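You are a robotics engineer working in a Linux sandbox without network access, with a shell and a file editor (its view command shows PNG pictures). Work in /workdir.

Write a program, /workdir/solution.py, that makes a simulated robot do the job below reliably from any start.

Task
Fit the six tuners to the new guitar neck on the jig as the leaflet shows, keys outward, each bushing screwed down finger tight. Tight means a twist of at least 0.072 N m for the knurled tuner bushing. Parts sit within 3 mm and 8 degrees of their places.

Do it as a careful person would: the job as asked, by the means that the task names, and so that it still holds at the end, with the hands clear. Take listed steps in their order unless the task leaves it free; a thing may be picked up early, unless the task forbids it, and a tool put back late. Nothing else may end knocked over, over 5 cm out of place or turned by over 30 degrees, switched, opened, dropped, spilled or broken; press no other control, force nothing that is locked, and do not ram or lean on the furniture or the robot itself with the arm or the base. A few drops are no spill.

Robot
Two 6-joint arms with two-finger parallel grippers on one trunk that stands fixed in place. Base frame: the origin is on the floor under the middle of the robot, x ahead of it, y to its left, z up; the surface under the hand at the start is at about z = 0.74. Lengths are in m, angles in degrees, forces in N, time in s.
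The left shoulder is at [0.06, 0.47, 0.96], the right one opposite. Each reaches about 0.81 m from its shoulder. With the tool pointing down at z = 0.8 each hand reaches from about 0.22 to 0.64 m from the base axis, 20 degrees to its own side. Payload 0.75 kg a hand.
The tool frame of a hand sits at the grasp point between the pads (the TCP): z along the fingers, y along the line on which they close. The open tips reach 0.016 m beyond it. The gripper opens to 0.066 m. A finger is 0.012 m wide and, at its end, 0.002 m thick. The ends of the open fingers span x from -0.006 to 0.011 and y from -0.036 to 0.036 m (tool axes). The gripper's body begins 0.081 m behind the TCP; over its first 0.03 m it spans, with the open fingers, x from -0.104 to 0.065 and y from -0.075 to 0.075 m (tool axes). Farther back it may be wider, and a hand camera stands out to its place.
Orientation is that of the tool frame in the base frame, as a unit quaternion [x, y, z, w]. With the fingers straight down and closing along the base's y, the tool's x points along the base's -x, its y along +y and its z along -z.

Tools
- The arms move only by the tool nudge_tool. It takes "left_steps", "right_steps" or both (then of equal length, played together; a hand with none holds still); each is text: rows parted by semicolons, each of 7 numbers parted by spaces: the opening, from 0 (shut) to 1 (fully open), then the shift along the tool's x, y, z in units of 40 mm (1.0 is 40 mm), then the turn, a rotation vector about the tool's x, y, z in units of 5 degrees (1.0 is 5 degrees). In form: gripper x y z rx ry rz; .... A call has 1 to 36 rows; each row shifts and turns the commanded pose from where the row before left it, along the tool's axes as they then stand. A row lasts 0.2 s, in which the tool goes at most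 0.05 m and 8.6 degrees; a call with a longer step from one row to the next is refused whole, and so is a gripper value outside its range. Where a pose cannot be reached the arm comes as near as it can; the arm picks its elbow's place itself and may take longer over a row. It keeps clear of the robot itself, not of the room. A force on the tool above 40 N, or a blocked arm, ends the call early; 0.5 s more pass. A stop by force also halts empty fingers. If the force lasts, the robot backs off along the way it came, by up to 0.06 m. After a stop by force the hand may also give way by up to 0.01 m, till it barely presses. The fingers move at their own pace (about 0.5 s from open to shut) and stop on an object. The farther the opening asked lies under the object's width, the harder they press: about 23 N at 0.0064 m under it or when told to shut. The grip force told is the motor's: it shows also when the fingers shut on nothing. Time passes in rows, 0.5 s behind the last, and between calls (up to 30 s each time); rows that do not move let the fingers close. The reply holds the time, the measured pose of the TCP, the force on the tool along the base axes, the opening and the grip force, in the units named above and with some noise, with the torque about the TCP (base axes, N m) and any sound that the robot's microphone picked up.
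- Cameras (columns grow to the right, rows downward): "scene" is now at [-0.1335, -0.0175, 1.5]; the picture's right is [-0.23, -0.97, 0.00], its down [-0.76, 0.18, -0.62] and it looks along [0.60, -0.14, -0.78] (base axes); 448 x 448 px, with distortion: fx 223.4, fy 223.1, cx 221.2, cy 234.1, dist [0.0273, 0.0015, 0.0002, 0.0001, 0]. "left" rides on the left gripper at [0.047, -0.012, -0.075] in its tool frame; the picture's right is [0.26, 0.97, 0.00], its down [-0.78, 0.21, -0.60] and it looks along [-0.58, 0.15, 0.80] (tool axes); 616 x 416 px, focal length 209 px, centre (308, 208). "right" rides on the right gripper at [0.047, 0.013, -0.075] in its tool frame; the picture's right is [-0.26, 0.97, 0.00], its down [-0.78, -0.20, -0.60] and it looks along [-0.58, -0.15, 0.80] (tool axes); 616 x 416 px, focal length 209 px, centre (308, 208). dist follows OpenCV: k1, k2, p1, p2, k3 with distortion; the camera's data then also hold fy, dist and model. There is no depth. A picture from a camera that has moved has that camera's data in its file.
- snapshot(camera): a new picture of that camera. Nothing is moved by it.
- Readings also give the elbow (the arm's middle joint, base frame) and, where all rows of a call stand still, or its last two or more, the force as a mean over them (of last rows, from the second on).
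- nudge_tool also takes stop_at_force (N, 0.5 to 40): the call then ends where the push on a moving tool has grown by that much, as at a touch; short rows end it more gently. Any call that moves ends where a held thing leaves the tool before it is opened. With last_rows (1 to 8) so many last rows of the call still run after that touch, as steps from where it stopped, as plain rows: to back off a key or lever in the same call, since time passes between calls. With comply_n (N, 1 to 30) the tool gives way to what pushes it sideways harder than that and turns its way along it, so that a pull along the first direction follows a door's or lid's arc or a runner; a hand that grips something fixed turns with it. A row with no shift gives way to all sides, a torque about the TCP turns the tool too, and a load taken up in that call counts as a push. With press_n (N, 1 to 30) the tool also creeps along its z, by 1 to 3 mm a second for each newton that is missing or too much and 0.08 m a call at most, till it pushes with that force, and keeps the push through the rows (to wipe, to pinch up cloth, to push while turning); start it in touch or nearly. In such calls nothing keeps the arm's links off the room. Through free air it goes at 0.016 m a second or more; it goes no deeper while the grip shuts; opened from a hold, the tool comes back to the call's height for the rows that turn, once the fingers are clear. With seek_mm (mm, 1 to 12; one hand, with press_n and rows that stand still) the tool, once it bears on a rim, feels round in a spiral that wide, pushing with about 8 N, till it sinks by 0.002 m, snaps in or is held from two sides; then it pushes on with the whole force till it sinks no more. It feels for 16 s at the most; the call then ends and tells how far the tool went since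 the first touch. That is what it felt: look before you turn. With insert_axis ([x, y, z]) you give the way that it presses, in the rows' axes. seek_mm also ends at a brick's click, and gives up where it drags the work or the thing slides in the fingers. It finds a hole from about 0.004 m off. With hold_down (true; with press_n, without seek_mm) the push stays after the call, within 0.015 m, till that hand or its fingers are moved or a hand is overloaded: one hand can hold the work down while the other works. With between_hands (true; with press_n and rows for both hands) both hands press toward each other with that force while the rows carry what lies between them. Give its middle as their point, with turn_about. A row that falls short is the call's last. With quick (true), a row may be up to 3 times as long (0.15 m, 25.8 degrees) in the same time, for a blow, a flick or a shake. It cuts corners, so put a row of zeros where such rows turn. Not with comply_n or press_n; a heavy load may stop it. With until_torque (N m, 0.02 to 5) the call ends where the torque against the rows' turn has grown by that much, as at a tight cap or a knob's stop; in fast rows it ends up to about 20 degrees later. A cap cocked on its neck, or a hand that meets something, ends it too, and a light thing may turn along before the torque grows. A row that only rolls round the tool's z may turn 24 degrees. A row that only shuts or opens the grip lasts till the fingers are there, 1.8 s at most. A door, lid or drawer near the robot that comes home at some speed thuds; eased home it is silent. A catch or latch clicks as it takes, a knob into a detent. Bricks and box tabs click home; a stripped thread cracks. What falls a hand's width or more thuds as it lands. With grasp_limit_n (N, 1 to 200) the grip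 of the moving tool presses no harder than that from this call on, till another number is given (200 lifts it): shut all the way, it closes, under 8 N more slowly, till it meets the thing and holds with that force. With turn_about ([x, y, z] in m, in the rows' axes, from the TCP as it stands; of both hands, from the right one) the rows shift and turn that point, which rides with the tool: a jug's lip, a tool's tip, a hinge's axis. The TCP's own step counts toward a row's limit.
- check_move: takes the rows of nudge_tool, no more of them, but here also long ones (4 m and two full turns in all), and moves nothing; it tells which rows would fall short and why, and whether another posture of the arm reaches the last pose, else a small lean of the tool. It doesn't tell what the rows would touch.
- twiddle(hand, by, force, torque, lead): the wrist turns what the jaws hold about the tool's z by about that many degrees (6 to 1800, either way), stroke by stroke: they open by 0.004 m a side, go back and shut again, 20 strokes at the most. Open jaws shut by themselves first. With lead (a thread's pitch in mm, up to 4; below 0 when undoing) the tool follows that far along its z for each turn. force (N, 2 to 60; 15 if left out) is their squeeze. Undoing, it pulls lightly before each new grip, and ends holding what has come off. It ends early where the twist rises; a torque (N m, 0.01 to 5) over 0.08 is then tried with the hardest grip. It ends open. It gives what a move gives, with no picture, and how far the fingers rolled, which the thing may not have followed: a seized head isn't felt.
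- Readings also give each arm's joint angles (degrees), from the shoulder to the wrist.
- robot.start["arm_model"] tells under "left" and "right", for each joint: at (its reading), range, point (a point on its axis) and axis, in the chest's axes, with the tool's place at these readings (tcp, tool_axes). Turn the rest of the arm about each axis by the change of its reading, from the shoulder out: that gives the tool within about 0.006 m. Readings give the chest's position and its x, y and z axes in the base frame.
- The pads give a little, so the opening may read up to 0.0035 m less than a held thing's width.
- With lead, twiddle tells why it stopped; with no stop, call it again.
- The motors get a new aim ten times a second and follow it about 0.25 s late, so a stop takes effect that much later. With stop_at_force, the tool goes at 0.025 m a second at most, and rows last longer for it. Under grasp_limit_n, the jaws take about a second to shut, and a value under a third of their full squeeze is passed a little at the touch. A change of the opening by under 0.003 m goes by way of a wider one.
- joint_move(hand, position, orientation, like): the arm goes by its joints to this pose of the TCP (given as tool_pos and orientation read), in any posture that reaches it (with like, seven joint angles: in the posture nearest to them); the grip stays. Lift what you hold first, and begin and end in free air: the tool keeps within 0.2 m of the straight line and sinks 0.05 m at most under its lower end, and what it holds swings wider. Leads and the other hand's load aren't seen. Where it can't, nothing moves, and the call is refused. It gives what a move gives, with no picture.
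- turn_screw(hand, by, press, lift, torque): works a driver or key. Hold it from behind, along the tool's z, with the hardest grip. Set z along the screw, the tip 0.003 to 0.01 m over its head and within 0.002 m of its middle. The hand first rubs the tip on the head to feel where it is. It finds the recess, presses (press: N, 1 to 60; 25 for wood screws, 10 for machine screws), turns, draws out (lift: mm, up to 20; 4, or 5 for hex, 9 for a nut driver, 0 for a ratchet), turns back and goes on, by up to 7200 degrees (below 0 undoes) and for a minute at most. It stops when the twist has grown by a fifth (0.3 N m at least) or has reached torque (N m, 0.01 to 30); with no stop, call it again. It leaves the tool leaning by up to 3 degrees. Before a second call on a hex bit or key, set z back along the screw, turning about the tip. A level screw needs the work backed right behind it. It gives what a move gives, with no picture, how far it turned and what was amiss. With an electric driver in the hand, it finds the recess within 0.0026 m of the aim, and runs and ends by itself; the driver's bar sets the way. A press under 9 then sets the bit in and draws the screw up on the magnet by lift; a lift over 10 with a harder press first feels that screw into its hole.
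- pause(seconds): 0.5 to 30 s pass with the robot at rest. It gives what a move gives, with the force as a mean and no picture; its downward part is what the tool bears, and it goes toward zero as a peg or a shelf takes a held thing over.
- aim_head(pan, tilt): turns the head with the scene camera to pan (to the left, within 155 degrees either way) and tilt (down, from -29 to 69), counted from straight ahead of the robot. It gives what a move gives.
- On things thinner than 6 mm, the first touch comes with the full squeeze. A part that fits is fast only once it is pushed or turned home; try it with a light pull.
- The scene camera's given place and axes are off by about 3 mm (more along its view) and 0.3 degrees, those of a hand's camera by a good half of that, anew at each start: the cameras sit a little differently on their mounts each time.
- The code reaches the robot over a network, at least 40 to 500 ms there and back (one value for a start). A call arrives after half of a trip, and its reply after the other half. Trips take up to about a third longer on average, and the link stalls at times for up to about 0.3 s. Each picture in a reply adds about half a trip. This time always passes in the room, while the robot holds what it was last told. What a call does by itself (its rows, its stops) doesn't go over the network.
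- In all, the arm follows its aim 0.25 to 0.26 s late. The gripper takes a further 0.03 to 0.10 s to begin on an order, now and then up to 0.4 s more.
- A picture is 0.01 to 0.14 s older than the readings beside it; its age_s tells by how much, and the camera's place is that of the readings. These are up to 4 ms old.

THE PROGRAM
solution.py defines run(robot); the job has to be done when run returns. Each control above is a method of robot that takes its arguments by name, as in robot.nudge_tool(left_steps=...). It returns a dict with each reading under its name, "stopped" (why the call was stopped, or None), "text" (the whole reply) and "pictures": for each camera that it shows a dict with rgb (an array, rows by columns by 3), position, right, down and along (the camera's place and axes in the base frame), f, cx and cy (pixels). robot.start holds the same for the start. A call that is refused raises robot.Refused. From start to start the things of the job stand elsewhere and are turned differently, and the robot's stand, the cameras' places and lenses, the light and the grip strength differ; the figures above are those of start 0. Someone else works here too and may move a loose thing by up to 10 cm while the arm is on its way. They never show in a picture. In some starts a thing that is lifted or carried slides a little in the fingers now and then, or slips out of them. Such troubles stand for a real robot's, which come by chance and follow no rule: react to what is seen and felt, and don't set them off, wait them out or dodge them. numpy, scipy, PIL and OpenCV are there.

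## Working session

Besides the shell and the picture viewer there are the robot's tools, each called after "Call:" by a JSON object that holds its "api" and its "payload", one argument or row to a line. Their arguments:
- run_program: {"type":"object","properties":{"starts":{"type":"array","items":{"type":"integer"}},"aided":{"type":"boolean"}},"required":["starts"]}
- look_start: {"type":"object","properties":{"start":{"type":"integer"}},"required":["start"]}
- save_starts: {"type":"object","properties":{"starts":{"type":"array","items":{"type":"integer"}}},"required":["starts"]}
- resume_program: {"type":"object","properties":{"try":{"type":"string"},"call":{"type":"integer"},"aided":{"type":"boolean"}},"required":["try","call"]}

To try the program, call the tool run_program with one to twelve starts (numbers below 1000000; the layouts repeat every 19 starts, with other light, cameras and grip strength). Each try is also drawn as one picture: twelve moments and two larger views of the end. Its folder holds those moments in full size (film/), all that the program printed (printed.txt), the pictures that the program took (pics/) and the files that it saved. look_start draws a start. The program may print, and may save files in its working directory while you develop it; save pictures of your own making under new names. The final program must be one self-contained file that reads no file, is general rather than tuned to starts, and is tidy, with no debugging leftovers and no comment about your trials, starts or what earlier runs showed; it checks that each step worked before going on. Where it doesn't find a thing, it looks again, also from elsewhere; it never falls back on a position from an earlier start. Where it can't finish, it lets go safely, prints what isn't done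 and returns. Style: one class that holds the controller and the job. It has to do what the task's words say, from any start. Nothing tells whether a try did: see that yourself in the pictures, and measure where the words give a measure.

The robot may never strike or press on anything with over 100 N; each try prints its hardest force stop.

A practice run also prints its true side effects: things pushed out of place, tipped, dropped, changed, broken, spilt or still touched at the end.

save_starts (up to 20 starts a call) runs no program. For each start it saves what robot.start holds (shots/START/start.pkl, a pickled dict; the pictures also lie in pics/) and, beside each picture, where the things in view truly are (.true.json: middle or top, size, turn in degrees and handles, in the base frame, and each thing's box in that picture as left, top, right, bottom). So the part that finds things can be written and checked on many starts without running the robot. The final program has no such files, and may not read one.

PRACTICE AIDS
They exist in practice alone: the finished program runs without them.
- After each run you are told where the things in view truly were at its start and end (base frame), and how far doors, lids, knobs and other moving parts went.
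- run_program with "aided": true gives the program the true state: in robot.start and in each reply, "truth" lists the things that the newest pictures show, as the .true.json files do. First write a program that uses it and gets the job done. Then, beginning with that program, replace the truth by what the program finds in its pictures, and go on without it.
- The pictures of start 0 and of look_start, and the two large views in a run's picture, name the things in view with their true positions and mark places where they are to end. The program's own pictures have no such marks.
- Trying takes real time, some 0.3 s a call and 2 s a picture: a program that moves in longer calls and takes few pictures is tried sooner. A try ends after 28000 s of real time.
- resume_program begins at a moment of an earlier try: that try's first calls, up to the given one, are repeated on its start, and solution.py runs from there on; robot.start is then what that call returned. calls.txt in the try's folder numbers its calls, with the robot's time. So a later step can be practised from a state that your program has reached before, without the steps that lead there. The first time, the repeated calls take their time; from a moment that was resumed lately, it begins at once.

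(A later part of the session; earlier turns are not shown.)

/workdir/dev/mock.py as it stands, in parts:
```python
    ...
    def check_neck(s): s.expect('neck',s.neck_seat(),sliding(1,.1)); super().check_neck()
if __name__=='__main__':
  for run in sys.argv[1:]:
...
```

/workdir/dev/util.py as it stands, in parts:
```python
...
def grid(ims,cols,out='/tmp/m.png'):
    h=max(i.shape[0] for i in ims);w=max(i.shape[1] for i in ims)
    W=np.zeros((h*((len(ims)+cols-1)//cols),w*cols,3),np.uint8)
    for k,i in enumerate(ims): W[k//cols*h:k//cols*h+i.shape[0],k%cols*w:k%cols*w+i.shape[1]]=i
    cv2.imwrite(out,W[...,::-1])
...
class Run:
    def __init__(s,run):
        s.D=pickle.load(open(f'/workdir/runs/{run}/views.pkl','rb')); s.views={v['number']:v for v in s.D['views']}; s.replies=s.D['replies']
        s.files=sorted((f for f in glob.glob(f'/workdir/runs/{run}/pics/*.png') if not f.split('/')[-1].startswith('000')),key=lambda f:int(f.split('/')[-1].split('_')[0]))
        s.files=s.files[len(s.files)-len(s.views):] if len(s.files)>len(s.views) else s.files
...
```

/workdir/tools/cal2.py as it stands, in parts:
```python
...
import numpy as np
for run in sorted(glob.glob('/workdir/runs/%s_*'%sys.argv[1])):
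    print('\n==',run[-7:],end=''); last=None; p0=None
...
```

Call:
{"api": "run_program", "payload": {
  "starts": [1010,1011,1013,1014,1016,1018,1019,1020,1021,1022,1023,1024]
}}

```text
start 1010: the program ran to its end; ended at 1920 s after 1106 calls; force stops 0; side effects: none; picture: runs/028_start1010/film.png
truly, at the start (base frame, m): machine head tuner middle [0.523, 0.297, 0.748], turned 99.0 degrees; machine head tuner middle [0.46, 0.013, 0.76], turned -161.0 degrees; machine head tuner middle [0.49, 0.12, 0.772], turned 46.0 degrees; machine head tuner middle [0.411, 0.319, 0.76], turned -41.0 degrees; machine head tuner middle [0.438, 0.274, 0.763], turned 92.0 degrees; machine head tuner middle [0.644, 0.183, 0.76], turned -106.0 degrees; new guitar neck middle [0.374, -0.316, 0.781], turned -89.0 degrees; knurled tuner bushing middle [0.407, 0.134, 0.76], turned 14.0 degrees; knurled tuner bushing middle [0.315, 0.155, 0.748], turned -175.0 degrees; knurled tuner bushing middle [0.293, -0.163, 0.748], turned -63.0 degrees; knurled tuner bushing middle [0.648, 0.092, 0.748], turned -54.0 degrees; knurled tuner bushing middle [0.618, 0.244, 0.748], turned -73.0 degrees; knurled tuner bushing middle [0.428, 0.15, 0.76], turned -151.0 degrees; neck board middle [0.375, -0.338, 0.756], turned -89.0 degrees; tuner jig middle [0.545, -0.275, 0.759], turned -90.0 degrees; tuner board middle [0.475, 0.165, 0.749], turned -90.0 degrees
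truly, at the end (base frame, m): machine head tuner middle [0.504, -0.101, 0.781], turned 87.0 degrees; machine head tuner middle [0.579, -0.06, 0.781], turned -93.0 degrees; machine head tuner middle [0.503, -0.017, 0.781], turned 87.0 degrees; machine head tuner middle [0.579, -0.102, 0.781], turned -93.0 degrees; machine head tuner middle [0.504, -0.059, 0.781], turned 87.0 degrees; machine head tuner middle [0.578, -0.018, 0.781], turned -93.0 degrees; new guitar neck middle [0.543, -0.287, 0.781], turned -89.0 degrees; knurled tuner bushing middle [0.566, -0.101, 0.786], turned -18.0 degrees; knurled tuner bushing middle [0.565, -0.017, 0.786], turned 130.0 degrees; knurled tuner bushing middle [0.565, -0.059, 0.786], turned -141.0 degrees; knurled tuner bushing middle [0.517, -0.06, 0.786], turned -103.0 degrees; knurled tuner bushing middle [0.518, -0.101, 0.786], turned -139.0 degrees; knurled tuner bushing middle [0.517, -0.018, 0.786], turned 135.0 degrees; neck board middle [0.375, -0.338, 0.756], turned -89.0 degrees; tuner jig middle [0.543, -0.274, 0.759], turned -89.0 degrees; tuner board middle [0.475, 0.165, 0.749], turned -90.0 degrees
Mishap: the fingers missed a tuner.
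Mishap: there is no way to take a tuner to its place.
Mishap: a tuner lay in a cramped place.
Done: the six tuners are fitted and their bushings are tight.

start 1011: the program ran to its end; ended at 1998 s after 1222 calls; force stops 0; side effects: none; picture: runs/028_start1011/film.png
truly, at the start (base frame, m): machine head tuner middle [0.375, 0.309, 0.765], turned -153.0 degrees; machine head tuner middle [0.362, 0.134, 0.76], turned 164.0 degrees; machine head tuner middle [0.396, 0.208, 0.772], turned -32.0 degrees; machine head tuner middle [0.423, 0.331, 0.76], turned 178.0 degrees; machine head tuner middle [0.687, 0.232, 0.76], turned -78.0 degrees; machine head tuner middle [0.543, 0.212, 0.772], turned 61.0 degrees; new guitar neck middle [0.452, -0.282, 0.781], turned -88.0 degrees; knurled tuner bushing middle [0.634, 0.287, 0.76], turned 82.0 degrees; knurled tuner bushing middle [0.453, 0.237, 0.76], turned 32.0 degrees; knurled tuner bushing middle [0.428, 0.111, 0.748], turned 43.0 degrees; knurled tuner bushing middle [0.541, 0.287, 0.76], turned 72.0 degrees; knurled tuner bushing middle [0.668, 0.331, 0.748], turned -35.0 degrees; tuner board middle [0.525, 0.215, 0.749], turned -90.0 degrees; neck board middle [0.452, -0.305, 0.756], turned -88.0 degrees; tuner jig middle [0.595, -0.225, 0.759], turned -90.0 degrees
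truly, at the end (base frame, m): machine head tuner middle [0.551, -0.011, 0.781], turned 88.0 degrees; machine head tuner middle [0.627, -0.053, 0.781], turned -91.0 degrees; machine head tuner middle [0.551, 0.031, 0.781], turned 88.0 degrees; new guitar neck middle [0.593, -0.239, 0.781], turned -89.0 degrees; knurled tuner bushing middle [0.566, -0.053, 0.786], turned -60.0 degrees; knurled tuner bushing middle [0.613, -0.053, 0.786], turned -64.0 degrees; knurled tuner bushing middle [0.613, -0.011, 0.786], turned -4.0 degrees; knurled tuner bushing middle [0.565, -0.011, 0.786], turned -14.0 degrees; neck board middle [0.452, -0.305, 0.756], turned -88.0 degrees; tuner board middle [0.525, 0.215, 0.749], turned -90.0 degrees; tuner jig middle [0.592, -0.226, 0.759], turned -89.0 degrees
Done: the six tuners are fitted and their bushings are tight.

start 1013: the program ran to its end; ended at 1898 s after 1245 calls; force stops 0; side effects: none; picture: runs/028_start1013/film.png
truly, at the start (base frame, m): machine head tuner middle [0.374, 0.324, 0.76], turned 166.0 degrees; machine head tuner middle [0.468, 0.16, 0.772], turned -30.0 degrees; machine head tuner middle [0.658, 0.132, 0.772], turned -159.0 degrees; machine head tuner middle [0.659, 0.325, 0.76], turned -96.0 degrees; machine head tuner middle [0.648, 0.188, 0.772], turned 78.0 degrees; machine head tuner middle [0.44, 0.327, 0.76], turned 89.0 degrees; new guitar neck middle [0.428, -0.266, 0.781], turned -83.0 degrees; knurled tuner bushing middle [0.625, 0.246, 0.76], turned 78.0 degrees; knurled tuner bushing middle [0.532, 0.296, 0.76], turned -159.0 degrees; knurled tuner bushing middle [0.573, 0.239, 0.76], turned -60.0 degrees; knurled tuner bushing middle [0.484, 0.363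, 0.748], turned 63.0 degrees; knurled tuner bushing middle [0.355, 0.238, 0.748], turned 2.0 degrees; knurled tuner bushing middle [0.359, 0.273, 0.747], turned -19.0 degrees; neck board middle [0.431, -0.288, 0.756], turned -83.0 degrees; tuner board middle [0.525, 0.215, 0.749], turned -90.0 degrees; tuner jig middle [0.595, -0.225, 0.759], turned -90.0 degrees
truly, at the end (base frame, m): machine head tuner middle [0.559, -0.051, 0.781], turned 86.0 degrees; machine head tuner middle [0.634, 0.031, 0.781], turned -92.0 degrees; machine head tuner middle [0.559, 0.033, 0.781], turned 87.0 degrees; machine head tuner middle [0.559, -0.01, 0.781], turned 88.0 degrees; new guitar neck middle [0.596, -0.237, 0.781], turned -90.0 degrees; knurled tuner bushing middle [0.621, 0.032, 0.786], turned 2.0 degrees; knurled tuner bushing middle [0.573, 0.032, 0.786], turned 112.0 degrees; knurled tuner bushing middle [0.573, -0.052, 0.786], turned 138.0 degrees; neck board middle [0.431, -0.288, 0.756], turned -83.0 degrees; tuner board middle [0.525, 0.215, 0.749], turned -90.0 degrees; tuner jig middle [0.596, -0.225, 0.759], turned -90.0 degrees
Mishap: the fingers missed a tuner.
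Done: the six tuners are fitted and their bushings are tight.

start 1014: the program ran to its end; ended at 1696 s after 966 calls; force stops 0; side effects: none; picture: runs/028_start1014/film.png
truly, at the start (base frame, m): machine head tuner middle [0.267, 0.084, 0.76], turned 22.0 degrees; machine head tuner middle [0.589, 0.028, 0.76], turned -69.0 degrees; machine head tuner middle [0.485, 0.063, 0.772], turned -133.0 degrees; machine head tuner middle [0.504, 0.266, 0.76], turned 76.0 degrees; machine head tuner middle [0.565, 0.237, 0.76], turned 92.0 degrees; machine head tuner middle [0.278, 0.258, 0.76], turned 3.0 degrees; new guitar neck middle [0.34, -0.323, 0.781], turned -93.0 degrees; knurled tuner bushing middle [0.539, 0.072, 0.76], turned -8.0 degrees; knurled tuner bushing middle [0.319, 0.029, 0.76], turned -15.0 degrees; knurled tuner bushing middle [0.416, 0.047, 0.76], turned 56.0 degrees; knurled tuner bushing middle [0.317, 0.24, 0.747], turned -51.0 degrees; knurled tuner bushing middle [0.28, 0.194, 0.748], turned 53.0 degrees; knurled tuner bushing middle [0.407, 0.236, 0.747], turned 47.0 degrees; tuner board middle [0.425, 0.115, 0.749], turned -90.0 degrees; neck board middle [0.339, -0.346, 0.756], turned -93.0 degrees; tuner jig middle [0.495, -0.325, 0.759], turned -90.0 degrees
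truly, at the end (base frame, m): machine head tuner middle [0.523, -0.067, 0.781], turned -92.0 degrees; machine head tuner middle [0.525, -0.151, 0.781], turned -92.0 degrees; machine head tuner middle [0.524, -0.109, 0.781], turned -92.0 degrees; machine head tuner middle [0.449, -0.109, 0.781], turned 88.0 degrees; machine head tuner middle [0.448, -0.067, 0.781], turned 88.0 degrees; machine head tuner middle [0.45, -0.151, 0.781], turned 87.0 degrees; new guitar neck middle [0.491, -0.337, 0.781], turned -89.0 degrees; knurled tuner bushing middle [0.511, -0.15, 0.786], turned 5.0 degrees; knurled tuner bushing middle [0.51, -0.066, 0.786], turned -61.0 degrees; knurled tuner bushing middle [0.51, -0.108, 0.786], turned 8.0 degrees; knurled tuner bushing middle [0.462, -0.109, 0.786], turned 151.0 degrees; knurled tuner bushing middle [0.462, -0.067, 0.786], turned 152.0 degrees; knurled tuner bushing middle [0.463, -0.151, 0.786], turned 104.0 degrees; neck board middle [0.339, -0.346, 0.756], turned -93.0 degrees; tuner jig middle [0.491, -0.324, 0.759], turned -89.0 degrees; yellow scrap tray middle [0.565, -0.732, 0.753], turned -90.0 degrees
Done: the six tuners are fitted and their bushings are tight.

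start 1016: the program ran to its end; ended at 1766 s after 1094 calls; force stops 0; side effects: none; picture: runs/028_start1016/film.png
truly, at the start (base frame, m): machine head tuner middle [0.416, 0.184, 0.747], turned -100.0 degrees; machine head tuner middle [0.426, 0.363, 0.772], turned 104.0 degrees; machine head tuner middle [0.344, 0.293, 0.76], turned -167.0 degrees; machine head tuner middle [0.677, 0.266, 0.765], turned 136.0 degrees; machine head tuner middle [0.478, 0.209, 0.76], turned -76.0 degrees; machine head tuner middle [0.703, 0.345, 0.76], turned -25.0 degrees; new guitar neck middle [0.454, -0.171, 0.781], turned -90.0 degrees; knurled tuner bushing middle [0.51, 0.457, 0.748], turned -80.0 degrees; knurled tuner bushing middle [0.384, 0.411, 0.747], turned 45.0 degrees; knurled tuner bushing middle [0.365, 0.108, 0.748], turned 116.0 degrees; knurled tuner bushing middle [0.34, 0.233, 0.748], turned -136.0 degrees; knurled tuner bushing middle [0.438, 0.457, 0.748], turned -46.0 degrees; knurled tuner bushing middle [0.655, 0.421, 0.747], turned 173.0 degrees; neck board middle [0.454, -0.193, 0.756], turned -90.0 degrees; tuner board middle [0.525, 0.315, 0.749], turned -90.0 degrees; tuner jig middle [0.595, -0.125, 0.759], turned -90.0 degrees
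truly, at the end (base frame, m): machine head tuner middle [0.554, 0.047, 0.781], turned 87.0 degrees; machine head tuner middle [0.553, 0.131, 0.781], turned 87.0 degrees; machine head tuner middle [0.629, 0.088, 0.781], turned -92.0 degrees; machine head tuner middle [0.554, 0.089, 0.781], turned 88.0 degrees; machine head tuner middle [0.629, 0.13, 0.781], turned -92.0 degrees; new guitar neck middle [0.594, -0.139, 0.781], turned -89.0 degrees; knurled tuner bushing middle [0.615, 0.089, 0.786], turned 163.0 degrees; knurled tuner bushing middle [0.568, 0.046, 0.786], turned 126.0 degrees; knurled tuner bushing middle [0.615, 0.131, 0.786], turned 56.0 degrees; knurled tuner bushing middle [0.567, 0.13, 0.786], turned 156.0 degrees; knurled tuner bushing middle [0.616, 0.047, 0.786], turned 176.0 degrees; knurled tuner bushing middle [0.567, 0.088, 0.786], turned -27.0 degrees; tuner board middle [0.525, 0.315, 0.749], turned -90.0 degrees; neck board middle [0.454, -0.193, 0.756], turned -90.0 degrees; yellow scrap tray middle [0.665, -0.532, 0.753], turned -90.0 degrees
Done: the six tuners are fitted and their bushings are tight.

start 1018: the program ran to its end; ended at 1936 s after 1018 calls; force stops 0; side effects: none; picture: runs/028_start1018/film.png
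truly, at the start (base frame, m): machine head tuner middle [0.519, 0.216, 0.772], turned -16.0 degrees; machine head tuner middle [0.627, 0.266, 0.76], turned -176.0 degrees; machine head tuner middle [0.3, 0.237, 0.76], turned -38.0 degrees; machine head tuner middle [0.329, 0.303, 0.76], turned -1.0 degrees; machine head tuner middle [0.419, 0.401, 0.747], turned -94.0 degrees; machine head tuner middle [0.352, 0.384, 0.76], turned 173.0 degrees; new guitar neck middle [0.379, -0.224, 0.781], turned -88.0 degrees; knurled tuner bushing middle [0.305, 0.139, 0.748], turned -123.0 degrees; knurled tuner bushing middle [0.422, 0.16, 0.748], turned -143.0 degrees; knurled tuner bushing middle [0.514, 0.378, 0.748], turned 12.0 degrees; knurled tuner bushing middle [0.56, 0.394, 0.748], turned -48.0 degrees; knurled tuner bushing middle [0.559, 0.249, 0.76], turned -133.0 degrees; tuner board middle [0.475, 0.265, 0.749], turned -90.0 degrees; neck board middle [0.38, -0.247, 0.756], turned -88.0 degrees; tuner jig middle [0.545, -0.175, 0.759], turned -90.0 degrees
truly, at the end (base frame, m): machine head tuner middle [0.581, 0.082, 0.781], turned -93.0 degrees; machine head tuner middle [0.506, 0.083, 0.781], turned 87.0 degrees; machine head tuner middle [0.581, 0.04, 0.781], turned -93.0 degrees; machine head tuner middle [0.582, -0.002, 0.781], turned -93.0 degrees; machine head tuner middle [0.507, -0.001, 0.781], turned 86.0 degrees; machine head tuner middle [0.506, 0.041, 0.781], turned 87.0 degrees; new guitar neck middle [0.545, -0.187, 0.781], turned -90.0 degrees; knurled tuner bushing middle [0.568, -0.002, 0.786], turned 169.0 degrees; knurled tuner bushing middle [0.52, -0.002, 0.786], turned -131.0 degrees; knurled tuner bushing middle [0.52, 0.082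, 0.786], turned 47.0 degrees; knurled tuner bushing middle [0.52, 0.04, 0.786], turned -22.0 degrees; knurled tuner bushing middle [0.568, 0.04, 0.786], turned -142.0 degrees; knurled tuner bushing middle [0.568, 0.082, 0.786], turned 159.0 degrees; neck board middle [0.38, -0.247, 0.756], turned -88.0 degrees; tuner board middle [0.475, 0.265, 0.749], turned -90.0 degrees; yellow scrap tray middle [0.615, -0.582, 0.753], turned -90.0 degrees
Done: the six tuners are fitted and their bushings are tight.

start 1019: the program ran to its end; ended at 1716 s after 1078 calls; force stops 0; side effects: none; picture: runs/028_start1019/film.png
truly, at the start (base frame, m): machine head tuner middle [0.461, 0.264, 0.772], turned 93.0 degrees; machine head tuner middle [0.325, 0.404, 0.76], turned -50.0 degrees; machine head tuner middle [0.476, 0.341, 0.772], turned -73.0 degrees; machine head tuner middle [0.641, 0.331, 0.76], turned -124.0 degrees; machine head tuner middle [0.34, 0.196, 0.772], turned 42.0 degrees; machine head tuner middle [0.545, 0.294, 0.772], turned 118.0 degrees; new guitar neck middle [0.386, -0.186, 0.781], turned -91.0 degrees; knurled tuner bushing middle [0.513, 0.224, 0.76], turned -102.0 degrees; knurled tuner bushing middle [0.606, 0.378, 0.748], turned 156.0 degrees; knurled tuner bushing middle [0.462, -0.011, 0.748], turned -81.0 degrees; knurled tuner bushing middle [0.348, 0.383, 0.747], turned -104.0 degrees; knurled tuner bushing middle [0.405, 0.392, 0.748], turned 117.0 degrees; knurled tuner bushing middle [0.296, -0.016, 0.748], turned 7.0 degrees; tuner board middle [0.475, 0.265, 0.749], turned -90.0 degrees; neck board middle [0.385, -0.208, 0.756], turned -91.0 degrees; tuner jig middle [0.545, -0.175, 0.759], turned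 -90.0 degrees
truly, at the end (base frame, m): machine head tuner middle [0.507, 0.039, 0.781], turned 87.0 degrees; machine head tuner middle [0.507, -0.003, 0.781], turned 86.0 degrees; machine head tuner middle [0.582, -0.004, 0.781], turned -93.0 degrees; machine head tuner middle [0.581, 0.08, 0.781], turned -92.0 degrees; machine head tuner middle [0.581, 0.038, 0.781], turned -92.0 degrees; machine head tuner middle [0.506, 0.081, 0.781], turned 87.0 degrees; new guitar neck middle [0.545, -0.189, 0.781], turned -90.0 degrees; knurled tuner bushing middle [0.568, 0.038, 0.786], turned -178.0 degrees; knurled tuner bushing middle [0.568, 0.081, 0.786], turned 139.0 degrees; knurled tuner bushing middle [0.52, 0.038, 0.786], turned -139.0 degrees; knurled tuner bushing middle [0.52, -0.004, 0.786], turned -90.0 degrees; knurled tuner bushing middle [0.52, 0.08, 0.786], turned 5.0 degrees; knurled tuner bushing middle [0.568, -0.004, 0.786], turned -82.0 degrees; neck board middle [0.385, -0.208, 0.756], turned -91.0 degrees; tuner board middle [0.475, 0.265, 0.749], turned -90.0 degrees; yellow scrap tray middle [0.615, -0.582, 0.753], turned -90.0 degrees
Done: the six tuners are fitted and their bushings are tight.

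start 1020: the program ran to its end; ended at 2135 s after 1080 calls; force stops 0; side effects: none; picture: runs/028_start1020/film.png
truly, at the start (base frame, m): machine head tuner middle [0.393, 0.31, 0.76], turned 53.0 degrees; machine head tuner middle [0.314, 0.203, 0.764], turned 126.0 degrees; machine head tuner middle [0.633, 0.111, 0.764], turned -130.0 degrees; machine head tuner middle [0.475, 0.217, 0.772], turned -60.0 degrees; machine head tuner middle [0.515, 0.281, 0.76], turned 135.0 degrees; machine head tuner middle [0.611, 0.297, 0.751], turned 52.0 degrees; new guitar neck middle [0.38, -0.287, 0.781], turned -90.0 degrees; knurled tuner bushing middle [0.464, 0.172, 0.76], turned 35.0 degrees; knurled tuner bushing middle [0.313, 0.001, 0.748], turned -30.0 degrees; knurled tuner bushing middle [0.456, 0.026, 0.748], turned -33.0 degrees; knurled tuner bushing middle [0.533, 0.151, 0.76], turned -171.0 degrees; knurled tuner bushing middle [0.456, -0.053, 0.748], turned 159.0 degrees; knurled tuner bushing middle [0.309, 0.1, 0.747], turned -99.0 degrees; neck board middle [0.38, -0.31, 0.756], turned -90.0 degrees; tuner jig middle [0.545, -0.275, 0.759], turned -90.0 degrees; tuner board middle [0.474, 0.166, 0.749], turned -88.0 degrees
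truly, at the end (base frame, m): machine head tuner middle [0.582, -0.061, 0.781], turned -93.0 degrees; machine head tuner middle [0.582, -0.019, 0.781], turned -93.0 degrees; machine head tuner middle [0.507, -0.101, 0.781], turned 86.0 degrees; machine head tuner middle [0.582, -0.103, 0.781], turned -93.0 degrees; machine head tuner middle [0.507, -0.017, 0.781], turned 87.0 degrees; machine head tuner middle [0.507, -0.059, 0.781], turned 87.0 degrees; new guitar neck middle [0.544, -0.288, 0.781], turned -90.0 degrees; knurled tuner bushing middle [0.52, -0.06, 0.786], turned -56.0 degrees; knurled tuner bushing middle [0.568, -0.06, 0.786], turned -107.0 degrees; knurled tuner bushing middle [0.568, -0.018, 0.786], turned -44.0 degrees; knurled tuner bushing middle [0.52, -0.018, 0.786], turned 121.0 degrees; knurled tuner bushing middle [0.568, -0.102, 0.786], turned 156.0 degrees; neck board middle [0.38, -0.31, 0.756], turned -90.0 degrees; tuner jig middle [0.545, -0.275, 0.759], turned -90.0 degrees; tuner board middle [0.474, 0.166, 0.749], turned -88.0 degrees; yellow scrap tray middle [0.615, -0.682, 0.753], turned -90.0 degrees
Done: the six tuners are fitted and their bushings are tight.

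start 1021: the program ran to its end; ended at 1987 s after 1123 calls; force stops 0; side effects: none; picture: runs/028_start1021/film.png
truly, at the start (base frame, m): machine head tuner middle [0.544, 0.409, 0.76], turned -154.0 degrees; machine head tuner middle [0.624, 0.335, 0.772], turned -76.0 degrees; machine head tuner middle [0.455, 0.205, 0.772], turned -122.0 degrees; machine head tuner middle [0.563, 0.157, 0.763], turned 80.0 degrees; machine head tuner middle [0.412, 0.319, 0.772], turned -65.0 degrees; machine head tuner middle [0.447, 0.402, 0.76], turned -24.0 degrees; new guitar neck middle [0.459, -0.268, 0.781], turned -93.0 degrees; knurled tuner bushing middle [0.515, 0.316, 0.76], turned 139.0 degrees; knurled tuner bushing middle [0.636, 0.184, 0.76], turned 119.0 degrees; knurled tuner bushing middle [0.625, 0.376, 0.748], turned -74.0 degrees; knurled tuner bushing middle [0.382, 0.376, 0.748], turned 179.0 degrees; knurled tuner bushing middle [0.346, 0.249, 0.748], turned 98.0 degrees; tuner board middle [0.525, 0.265, 0.749], turned -90.0 degrees; neck board middle [0.457, -0.29, 0.756], turned -93.0 degrees
truly, at the end (base frame, m): machine head tuner middle [0.629, 0.04, 0.781], turned -92.0 degrees; machine head tuner middle [0.554, -0.001, 0.781], turned 87.0 degrees; machine head tuner middle [0.629, 0.082, 0.781], turned -92.0 degrees; machine head tuner middle [0.554, 0.041, 0.781], turned 87.0 degrees; machine head tuner middle [0.554, 0.083, 0.781], turned 87.0 degrees; machine head tuner middle [0.629, -0.002, 0.781], turned -93.0 degrees; new guitar neck middle [0.594, -0.187, 0.781], turned -89.0 degrees; knurled tuner bushing middle [0.616, -0.002, 0.786], turned 28.0 degrees; knurled tuner bushing middle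 [0.615, 0.082, 0.786], turned 77.0 degrees; knurled tuner bushing middle [0.567, 0.082, 0.786], turned -113.0 degrees; knurled tuner bushing middle [0.616, 0.04, 0.786], turned 40.0 degrees; knurled tuner bushing middle [0.568, -0.002, 0.786], turned 2.0 degrees; knurled tuner bushing middle [0.568, 0.04, 0.786], turned -11.0 degrees; neck board middle [0.457, -0.29, 0.756], turned -93.0 degrees; tuner board middle [0.525, 0.265, 0.749], turned -90.0 degrees; yellow scrap tray middle [0.665, -0.582, 0.753], turned -90.0 degrees
Done: the six tuners are fitted and their bushings are tight.

start 1022: the program ran to its end; ended at 1946 s after 1057 calls; force stops 0; side effects: none; picture: runs/028_start1022/film.png
truly, at the start (base frame, m): machine head tuner middle [0.42, 0.294, 0.747], turned -72.0 degrees; machine head tuner middle [0.634, 0.102, 0.76], turned 13.0 degrees; machine head tuner middle [0.347, 0.2, 0.772], turned -24.0 degrees; machine head tuner middle [0.557, 0.187, 0.772], turned 96.0 degrees; machine head tuner middle [0.639, 0.178, 0.76], turned -103.0 degrees; machine head tuner middle [0.537, 0.056, 0.763], turned 87.0 degrees; new guitar neck middle [0.393, -0.353, 0.781], turned -93.0 degrees; knurled tuner bushing middle [0.467, 0.266, 0.747], turned -179.0 degrees; knurled tuner bushing middle [0.375, 0.078, 0.76], turned -141.0 degrees; knurled tuner bushing middle [0.41, 0.061, 0.748], turned 55.0 degrees; knurled tuner bushing middle [0.31, 0.082, 0.748], turned 16.0 degrees; neck board middle [0.392, -0.375, 0.756], turned -93.0 degrees; tuner jig middle [0.545, -0.275, 0.759], turned -90.0 degrees
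truly, at the end (base frame, m): machine head tuner middle [0.5, -0.101, 0.781], turned 87.0 degrees; machine head tuner middle [0.5, -0.059, 0.781], turned 88.0 degrees; machine head tuner middle [0.575, -0.06, 0.781], turned -92.0 degrees; machine head tuner middle [0.575, -0.102, 0.781], turned -92.0 degrees; machine head tuner middle [0.574, -0.017, 0.781], turned -91.0 degrees; machine head tuner middle [0.499, -0.017, 0.781], turned 88.0 degrees; new guitar neck middle [0.541, -0.287, 0.781], turned -89.0 degrees; knurled tuner bushing middle [0.514, -0.102, 0.786], turned -58.0 degrees; knurled tuner bushing middle [0.513, -0.06, 0.786], turned -96.0 degrees; knurled tuner bushing middle [0.56, -0.017, 0.786], turned 166.0 degrees; knurled tuner bushing middle [0.512, -0.018, 0.786], turned 128.0 degrees; knurled tuner bushing middle [0.562, -0.101, 0.786], turned -10.0 degrees; knurled tuner bushing middle [0.561, -0.059, 0.786], turned -19.0 degrees; neck board middle [0.392, -0.375, 0.756], turned -93.0 degrees; tuner jig middle [0.541, -0.274, 0.759], turned -89.0 degrees; tuner board middle [0.475, 0.165, 0.749], turned -90.0 degrees
Mishap: there is no way to take a tuner to its place.
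Done: the six tuners are fitted and their bushings are tight.

start 1023: the program ran to its end; ended at 4516 s after 2186 calls; force stops 0; side effects: none; picture: runs/028_start1023/film.png
truly, at the start (base frame, m): machine head tuner middle [0.509, 0.216, 0.772], turned 173.0 degrees; machine head tuner middle [0.616, 0.261, 0.772], turned 171.0 degrees; machine head tuner middle [0.546, 0.36, 0.76], turned -64.0 degrees; machine head tuner middle [0.371, 0.164, 0.751], turned 152.0 degrees; machine head tuner middle [0.468, 0.354, 0.76], turned -174.0 degrees; machine head tuner middle [0.662, 0.186, 0.772], turned -67.0 degrees; new guitar neck middle [0.427, -0.251, 0.781], turned -90.0 degrees; knurled tuner bushing middle [0.439, 0.323, 0.747], turned 79.0 degrees; knurled tuner bushing middle [0.502, -0.082, 0.748], turned -150.0 degrees; knurled tuner bushing middle [0.512, 0.057, 0.748], turned 162.0 degrees; knurled tuner bushing middle [0.355, 0.033, 0.748], turned -43.0 degrees; knurled tuner bushing middle [0.582, 0.314, 0.748], turned -27.0 degrees; knurled tuner bushing middle [0.656, 0.257, 0.76], turned -95.0 degrees; tuner board middle [0.55, 0.209, 0.749], turned -86.0 degrees; neck board middle [0.427, -0.274, 0.756], turned -90.0 degrees; tuner jig middle [0.595, -0.225, 0.759], turned -90.0 degrees
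truly, at the end (base frame, m): machine head tuner middle [0.55, 0.036, 0.781], turned 88.0 degrees; machine head tuner middle [0.551, -0.006, 0.781], turned 89.0 degrees; machine head tuner middle [0.551, -0.049, 0.781], turned 91.0 degrees; machine head tuner middle [0.626, -0.048, 0.781], turned -91.0 degrees; machine head tuner middle [0.626, -0.006, 0.781], turned -91.0 degrees; machine head tuner middle [0.625, 0.036, 0.781], turned -90.0 degrees; new guitar neck middle [0.592, -0.233, 0.781], turned -89.0 degrees; knurled tuner bushing middle [0.564, -0.006, 0.786], turned 105.0 degrees; knurled tuner bushing middle [0.612, -0.005, 0.786], turned 123.0 degrees; knurled tuner bushing middle [0.613, -0.048, 0.786], turned 140.0 degrees; knurled tuner bushing middle [0.659, 0.015, 0.747], turned -97.0 degrees; knurled tuner bushing middle [0.563, 0.036, 0.786], turned -30.0 degrees; knurled tuner bushing middle [0.611, 0.036, 0.786], turned -123.0 degrees; neck board middle [0.427, -0.274, 0.756], turned -90.0 degrees; tuner board middle [0.55, 0.209, 0.749], turned -86.0 degrees; tuner jig middle [0.592, -0.221, 0.759], turned -89.0 degrees
Mishap: a bushing does not sit in its place.
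Mishap: a bushing is missing.
Mishap: a bushing is missing.
Mishap: a bushing is missing.
Mishap: a bushing is missing.
Mishap: a bushing is missing.
Not finished: 6 tuners fitted, 1 necks laid, 5 bushings put on, 5 bushings tight

start 1024: the program ran to its end; ended at 1788 s after 1061 calls; force stops 0; side effects: none; picture: runs/028_start1024/film.png
truly, at the start (base frame, m): machine head tuner middle [0.302, 0.17, 0.76], turned -20.0 degrees; machine head tuner middle [0.304, 0.232, 0.751], turned 59.0 degrees; machine head tuner middle [0.643, 0.171, 0.76], turned 154.0 degrees; machine head tuner middle [0.454, 0.314, 0.766], turned 134.0 degrees; machine head tuner middle [0.528, 0.313, 0.766], turned -128.0 degrees; machine head tuner middle [0.357, 0.353, 0.76], turned -168.0 degrees; new guitar neck middle [0.412, -0.304, 0.781], turned -89.0 degrees; knurled tuner bushing middle [0.301, 0.058, 0.748], turned -135.0 degrees; knurled tuner bushing middle [0.46, 0.203, 0.76], turned -52.0 degrees; knurled tuner bushing middle [0.45, 0.127, 0.76], turned -90.0 degrees; knurled tuner bushing middle [0.593, 0.114, 0.748], turned 107.0 degrees; knurled tuner bushing middle [0.549, 0.169, 0.76], turned 119.0 degrees; knurled tuner bushing middle [0.483, 0.111, 0.748], turned 180.0 degrees; neck board middle [0.412, -0.326, 0.756], turned -89.0 degrees; tuner jig middle [0.545, -0.225, 0.759], turned -90.0 degrees; tuner board middle [0.475, 0.215, 0.749], turned -90.0 degrees
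truly, at the end (base frame, m): machine head tuner middle [0.58, 0.031, 0.781], turned -93.0 degrees; machine head tuner middle [0.506, -0.051, 0.781], turned 87.0 degrees; machine head tuner middle [0.506, -0.009, 0.781], turned 87.0 degrees; machine head tuner middle [0.505, 0.032, 0.781], turned 87.0 degrees; machine head tuner middle [0.581, -0.052, 0.781], turned -92.0 degrees; machine head tuner middle [0.581, -0.011, 0.781], turned -93.0 degrees; new guitar neck middle [0.544, -0.238, 0.781], turned -90.0 degrees; knurled tuner bushing middle [0.567, -0.01, 0.786], turned -154.0 degrees; knurled tuner bushing middle [0.519, 0.032, 0.786], turned -135.0 degrees; knurled tuner bushing middle [0.567, -0.052, 0.786], turned -115.0 degrees; knurled tuner bushing middle [0.519, -0.052, 0.786], turned 115.0 degrees; knurled tuner bushing middle [0.567, 0.032, 0.786], turned 42.0 degrees; knurled tuner bushing middle [0.519, -0.01, 0.786], turned -178.0 degrees; neck board middle [0.412, -0.326, 0.756], turned -89.0 degrees; tuner board middle [0.475, 0.215, 0.749], turned -90.0 degrees; tuner jig middle [0.544, -0.225, 0.759], turned -90.0 degrees
Mishap: the tuner does not sit in the fingers as it should.
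Mishap: the tuner does not sit in the fingers as it should.
Done: the six tuners are fitted and their bushings are tight.
```

```bash
cd /workdir; ls runs/028_start1023 runs/028_start1023/film; ls runs/028_start1023/pics | wc -l; head -5 runs/028_start1023/calls.txt | cut -c1-200; for s in 1010 1011 1013 1014 1016 1018 1019 1020 1021 1022 1023 1024; do stat -c "%y %n" runs/028_start$s/film.png; done
```

```text
runs/028_start1023:
calls.txt
film
film.png
pics
printed.txt
solution.py

runs/028_start1023/film:
00_0s.png
01_73s.png
02_219s.png
03_419s.png
04_711s.png
05_1103s.png
06_1517s.png
07_2302s.png
08_2692s.png
09_3147s.png
10_3872s.png
11_4516s.png
1252
1 0.8 s nudge_tool
2 1.5 s joint_move
3 4.1 s nudge_tool
4 4.9 s nudge_tool
5 5.7 s joint_move
1970-01-01 00:00:00.000000000 +0000 runs/028_start1010/film.png
1970-01-01 00:00:00.000000000 +0000 runs/028_start1011/film.png
1970-01-01 00:00:00.000000000 +0000 runs/028_start1013/film.png
1970-01-01 00:00:00.000000000 +0000 runs/028_start1014/film.png
1970-01-01 00:00:00.000000000 +0000 runs/028_start1016/film.png
1970-01-01 00:00:00.000000000 +0000 runs/028_start1018/film.png
1970-01-01 00:00:00.000000000 +0000 runs/028_start1019/film.png
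1970-01-01 00:00:00.000000000 +0000 runs/028_start1020/film.png
1970-01-01 00:00:00.000000000 +0000 runs/028_start1021/film.png
1970-01-01 00:00:00.000000000 +0000 runs/028_start1022/film.png
1970-01-01 00:00:00.000000000 +0000 runs/028_start1023/film.png
1970-01-01 00:00:00.000000000 +0000 runs/028_start1024/film.png
```

View /workdir/runs/028_start1023/film.png

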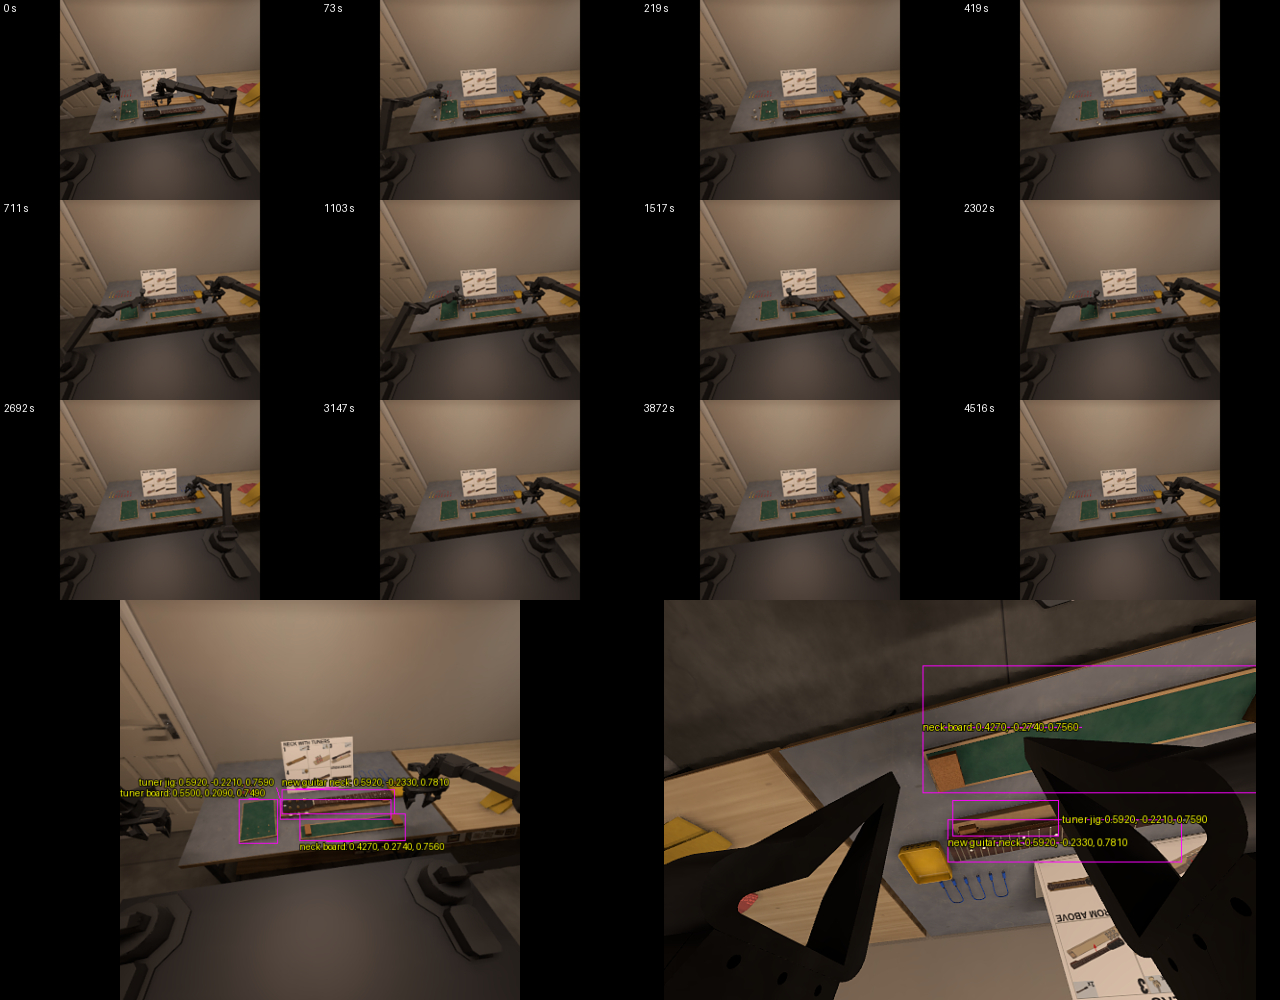

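View /workdir/runs/028_start1013/film.png

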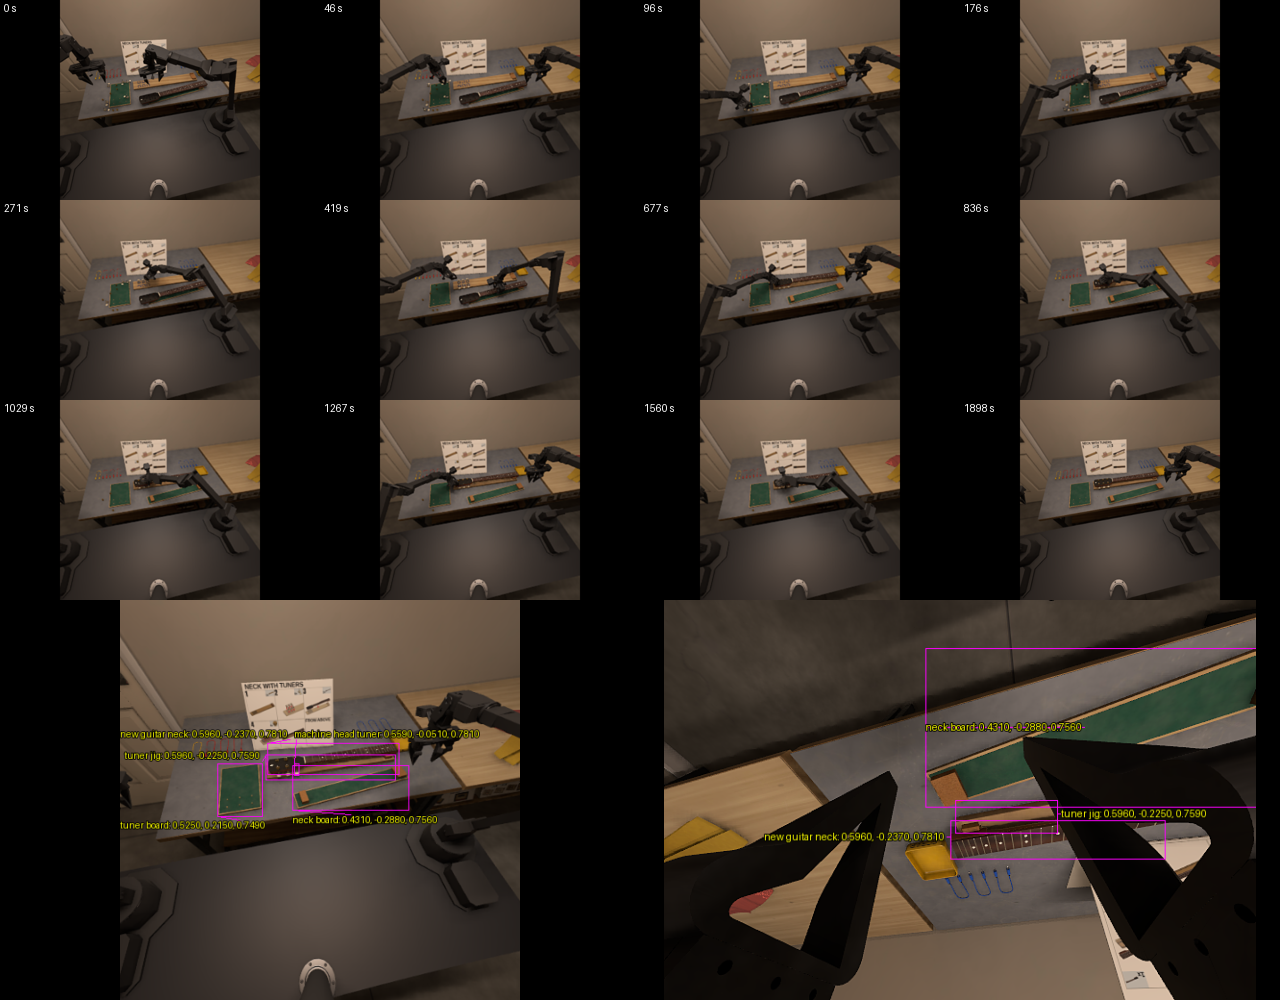

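```bash
cd /workdir/dev; cat ../runs/028_start1023/pics/011_right.json | head -c 600; echo; cat > t39.py <<'E'
from util import *
import sys,os
def pics(run): return sorted(glob.glob(f'/workdir/runs/{run}/pics/*.png'),key=lambda f:int(os.path.basename(f).split('_')[0]))
if __name__=='__main__':
    ims=[]
    for run in sorted(glob.glob('/workdir/runs/%s_*'%sys.argv[1])):
        f=pics(os.path.basename(run))[-1]; im=cv2.imread(f)[...,::-1][0:230,150:470]; im=cv2.resize(im,None,fx=1.5,fy=1.5,interpolation=cv2.INTER_CUBIC)
        im=(255*(im/255.)**.75).astype(np.uint8); cv2.putText(im,run[-4:],(4,16),0,.6,(255,255,0),2); ims.append(im)
    grid(ims,4)
E
python t39.py 028; grep -n snapshot ../runs/028_start1023/calls.txt | awk '{printf "%s@%d ", $1,$2}' | sed 's/[0-9]*://g' | head -c 3500
```

```text
7@9 9@12 11@15 13@19 15@23 18@31 20@34 22@37 24@40 26@43 28@46 30@52 32@58 34@66 36@72 38@77 40@82 42@90 44@96 46@103 48@109 50@113 52@115 54@118 56@120 58@125 60@128 63@136 65@141 68@150 70@154 72@157 74@159 76@162 78@164 80@172 82@178 84@185 86@191 89@199 91@202 93@208 95@213 98@223 107@231 109@234 121@243 123@244 135@253 139@257 141@264 150@271 152@279 162@286 166@290 169@303 176@309 178@315 190@325 194@328 197@337 204@343 206@347 216@355 220@358 222@363 231@371 233@376 245@385 249@389 251@394 260@402 262@410 270@424 277@430 279@434 287@440 291@443 294@452 296@457 304@464 305@464 307@465 308@466 310@468 311@469 320@475 321@476 323@477 324@477 331@482 332@482 341@489 342@489 345@491 346@491 348@492 349@492 352@495 355@505 358@513 367@521 369@524 373@526 378@531 380@532 404@573 428@614 452@656 476@697 500@738 506@746 509@756 518@764 520@768 526@772 528@773 538@780 540@781 544@784 550@789 552@795 554@801 556@807 559@821 561@827 563@834 565@840 568@849 570@851 572@857 574@859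 576@865 578@871 580@874 583@882 586@889 589@894 591@900 594@907 596@911 599@918 601@921 603@923 606@929 608@932 610@938 613@947 615@950 617@953 619@959 621@965 624@972 626@977 629@987 631@993 633@999 635@1005 637@1010 639@1012 642@1019 644@1021 646@1024 648@1026 651@1037 653@1043 655@1047 657@1052 659@1059 661@1065 663@1071 666@1083 669@1095 671@1097 673@1102 675@1109 678@1118 681@1126 683@1132 685@1139 688@1149 691@1158 694@1165 697@1171 700@1179 702@1185 704@1189 707@1197 709@1201 711@1207 713@1210 715@1213 718@1219 721@1228 724@1237 726@1239 728@1242 730@1244 733@1250 736@1257 738@1263 741@1272 743@1273 746@1283 748@1288 751@1297 753@1303 755@1311 757@1317 760@1326 762@1332 764@1340 766@1345 768@1351 779@1361 781@1365 787@1369 789@1370 795@1375 798@1377 802@1379 804@1381 810@1385 816@1390 818@1391 842@1431 866@1471 890@1511 914@1549 938@1590 944@1597 946@1600 955@1607 957@1610 965@1616 970@1620 972@1622 996@1667 1020@1712 1044@1755 1068@1792 1074@1798 1077@1808 1086@1815 1088@1819 1096@1825 1101@1829 1103@1830 1127@1878 1151@1926 1175@1969 1196@2001 1198@2010 1200@2018 1209@2026 1211@2036 1218@2048 1225@2054 1227@2060 1233@2064 1235@2065 1239@2068 1241@2069 1247@2073 1253@2078 1256@2088 1280@2136 1304@2184 1328@2226 1349@2258 1351@2264 1354@2274 1356@2276 1358@2283 1360@2289 1362@2296 1364@2301 1366@2308 1368@2314 1370@2320 1373@2331 1376@2342 1379@2353 1382@2363 1385@2373 1388@2383 1390@2388 1392@2392 1394@2397 1397@2405 1400@2416 1403@2426 1405@2429 1407@2432 1410@2437 1413@2444 1416@2451 1418@2457 1421@2466 1423@2469 1425@2473 1427@2476 1430@2485 1432@2492 1435@2502 1437@2506 1439@2513 1442@2522 1444@2524 1446@2528 1448@2530 1450@2537 1453@2548 1455@2555 1457@2558 1459@2564 1461@2566 1464@2576 1466@2578 1468@2579 1471@2588 1474@2597 1477@2609 1480@2620 1483@2628 1486@2635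 1489@2643 1492@2651 1495@2659 1498@2664 1500@2667 1502@2670 1505@2676 1507@2683 1510@2692 1512@2697 1514@2701 1516@2704 1518@2709 1520@2711 1522@2718 1524@2723 1526@2731 1528@2737 1530@2742 1532@2745 1534@2751 1536@2756 1538@2762 1540@2767 1542@2773 1545@2783 1547@2785 1549@2792 1551@2798 1553@2806 1556@2820 1558@2821 1560@2828 1562@2834 1565@2843 1567@2846 1569@2851 1572@2862 1575@2872 1578@2880 1580@2883 1582@2886 1585@2895 1588@2902 1591@2907 1594@2912 1597@2920 1600@2929 1603@2938 1605@2943 1608@2950 1611@2961 1613@2967 1616@2976 1618@2978 1621@2986 1623@2988 1626@2997 1628@3001 1630@3008 1632@3015 1634@3021 1636@3027 1638@3034 1640@3040 1642@3042 1645@3052 1647@3058 1649@3064 1652@3076 1cat: ../runs/028_start1023/pics/011_right.json: No such file or directory
```

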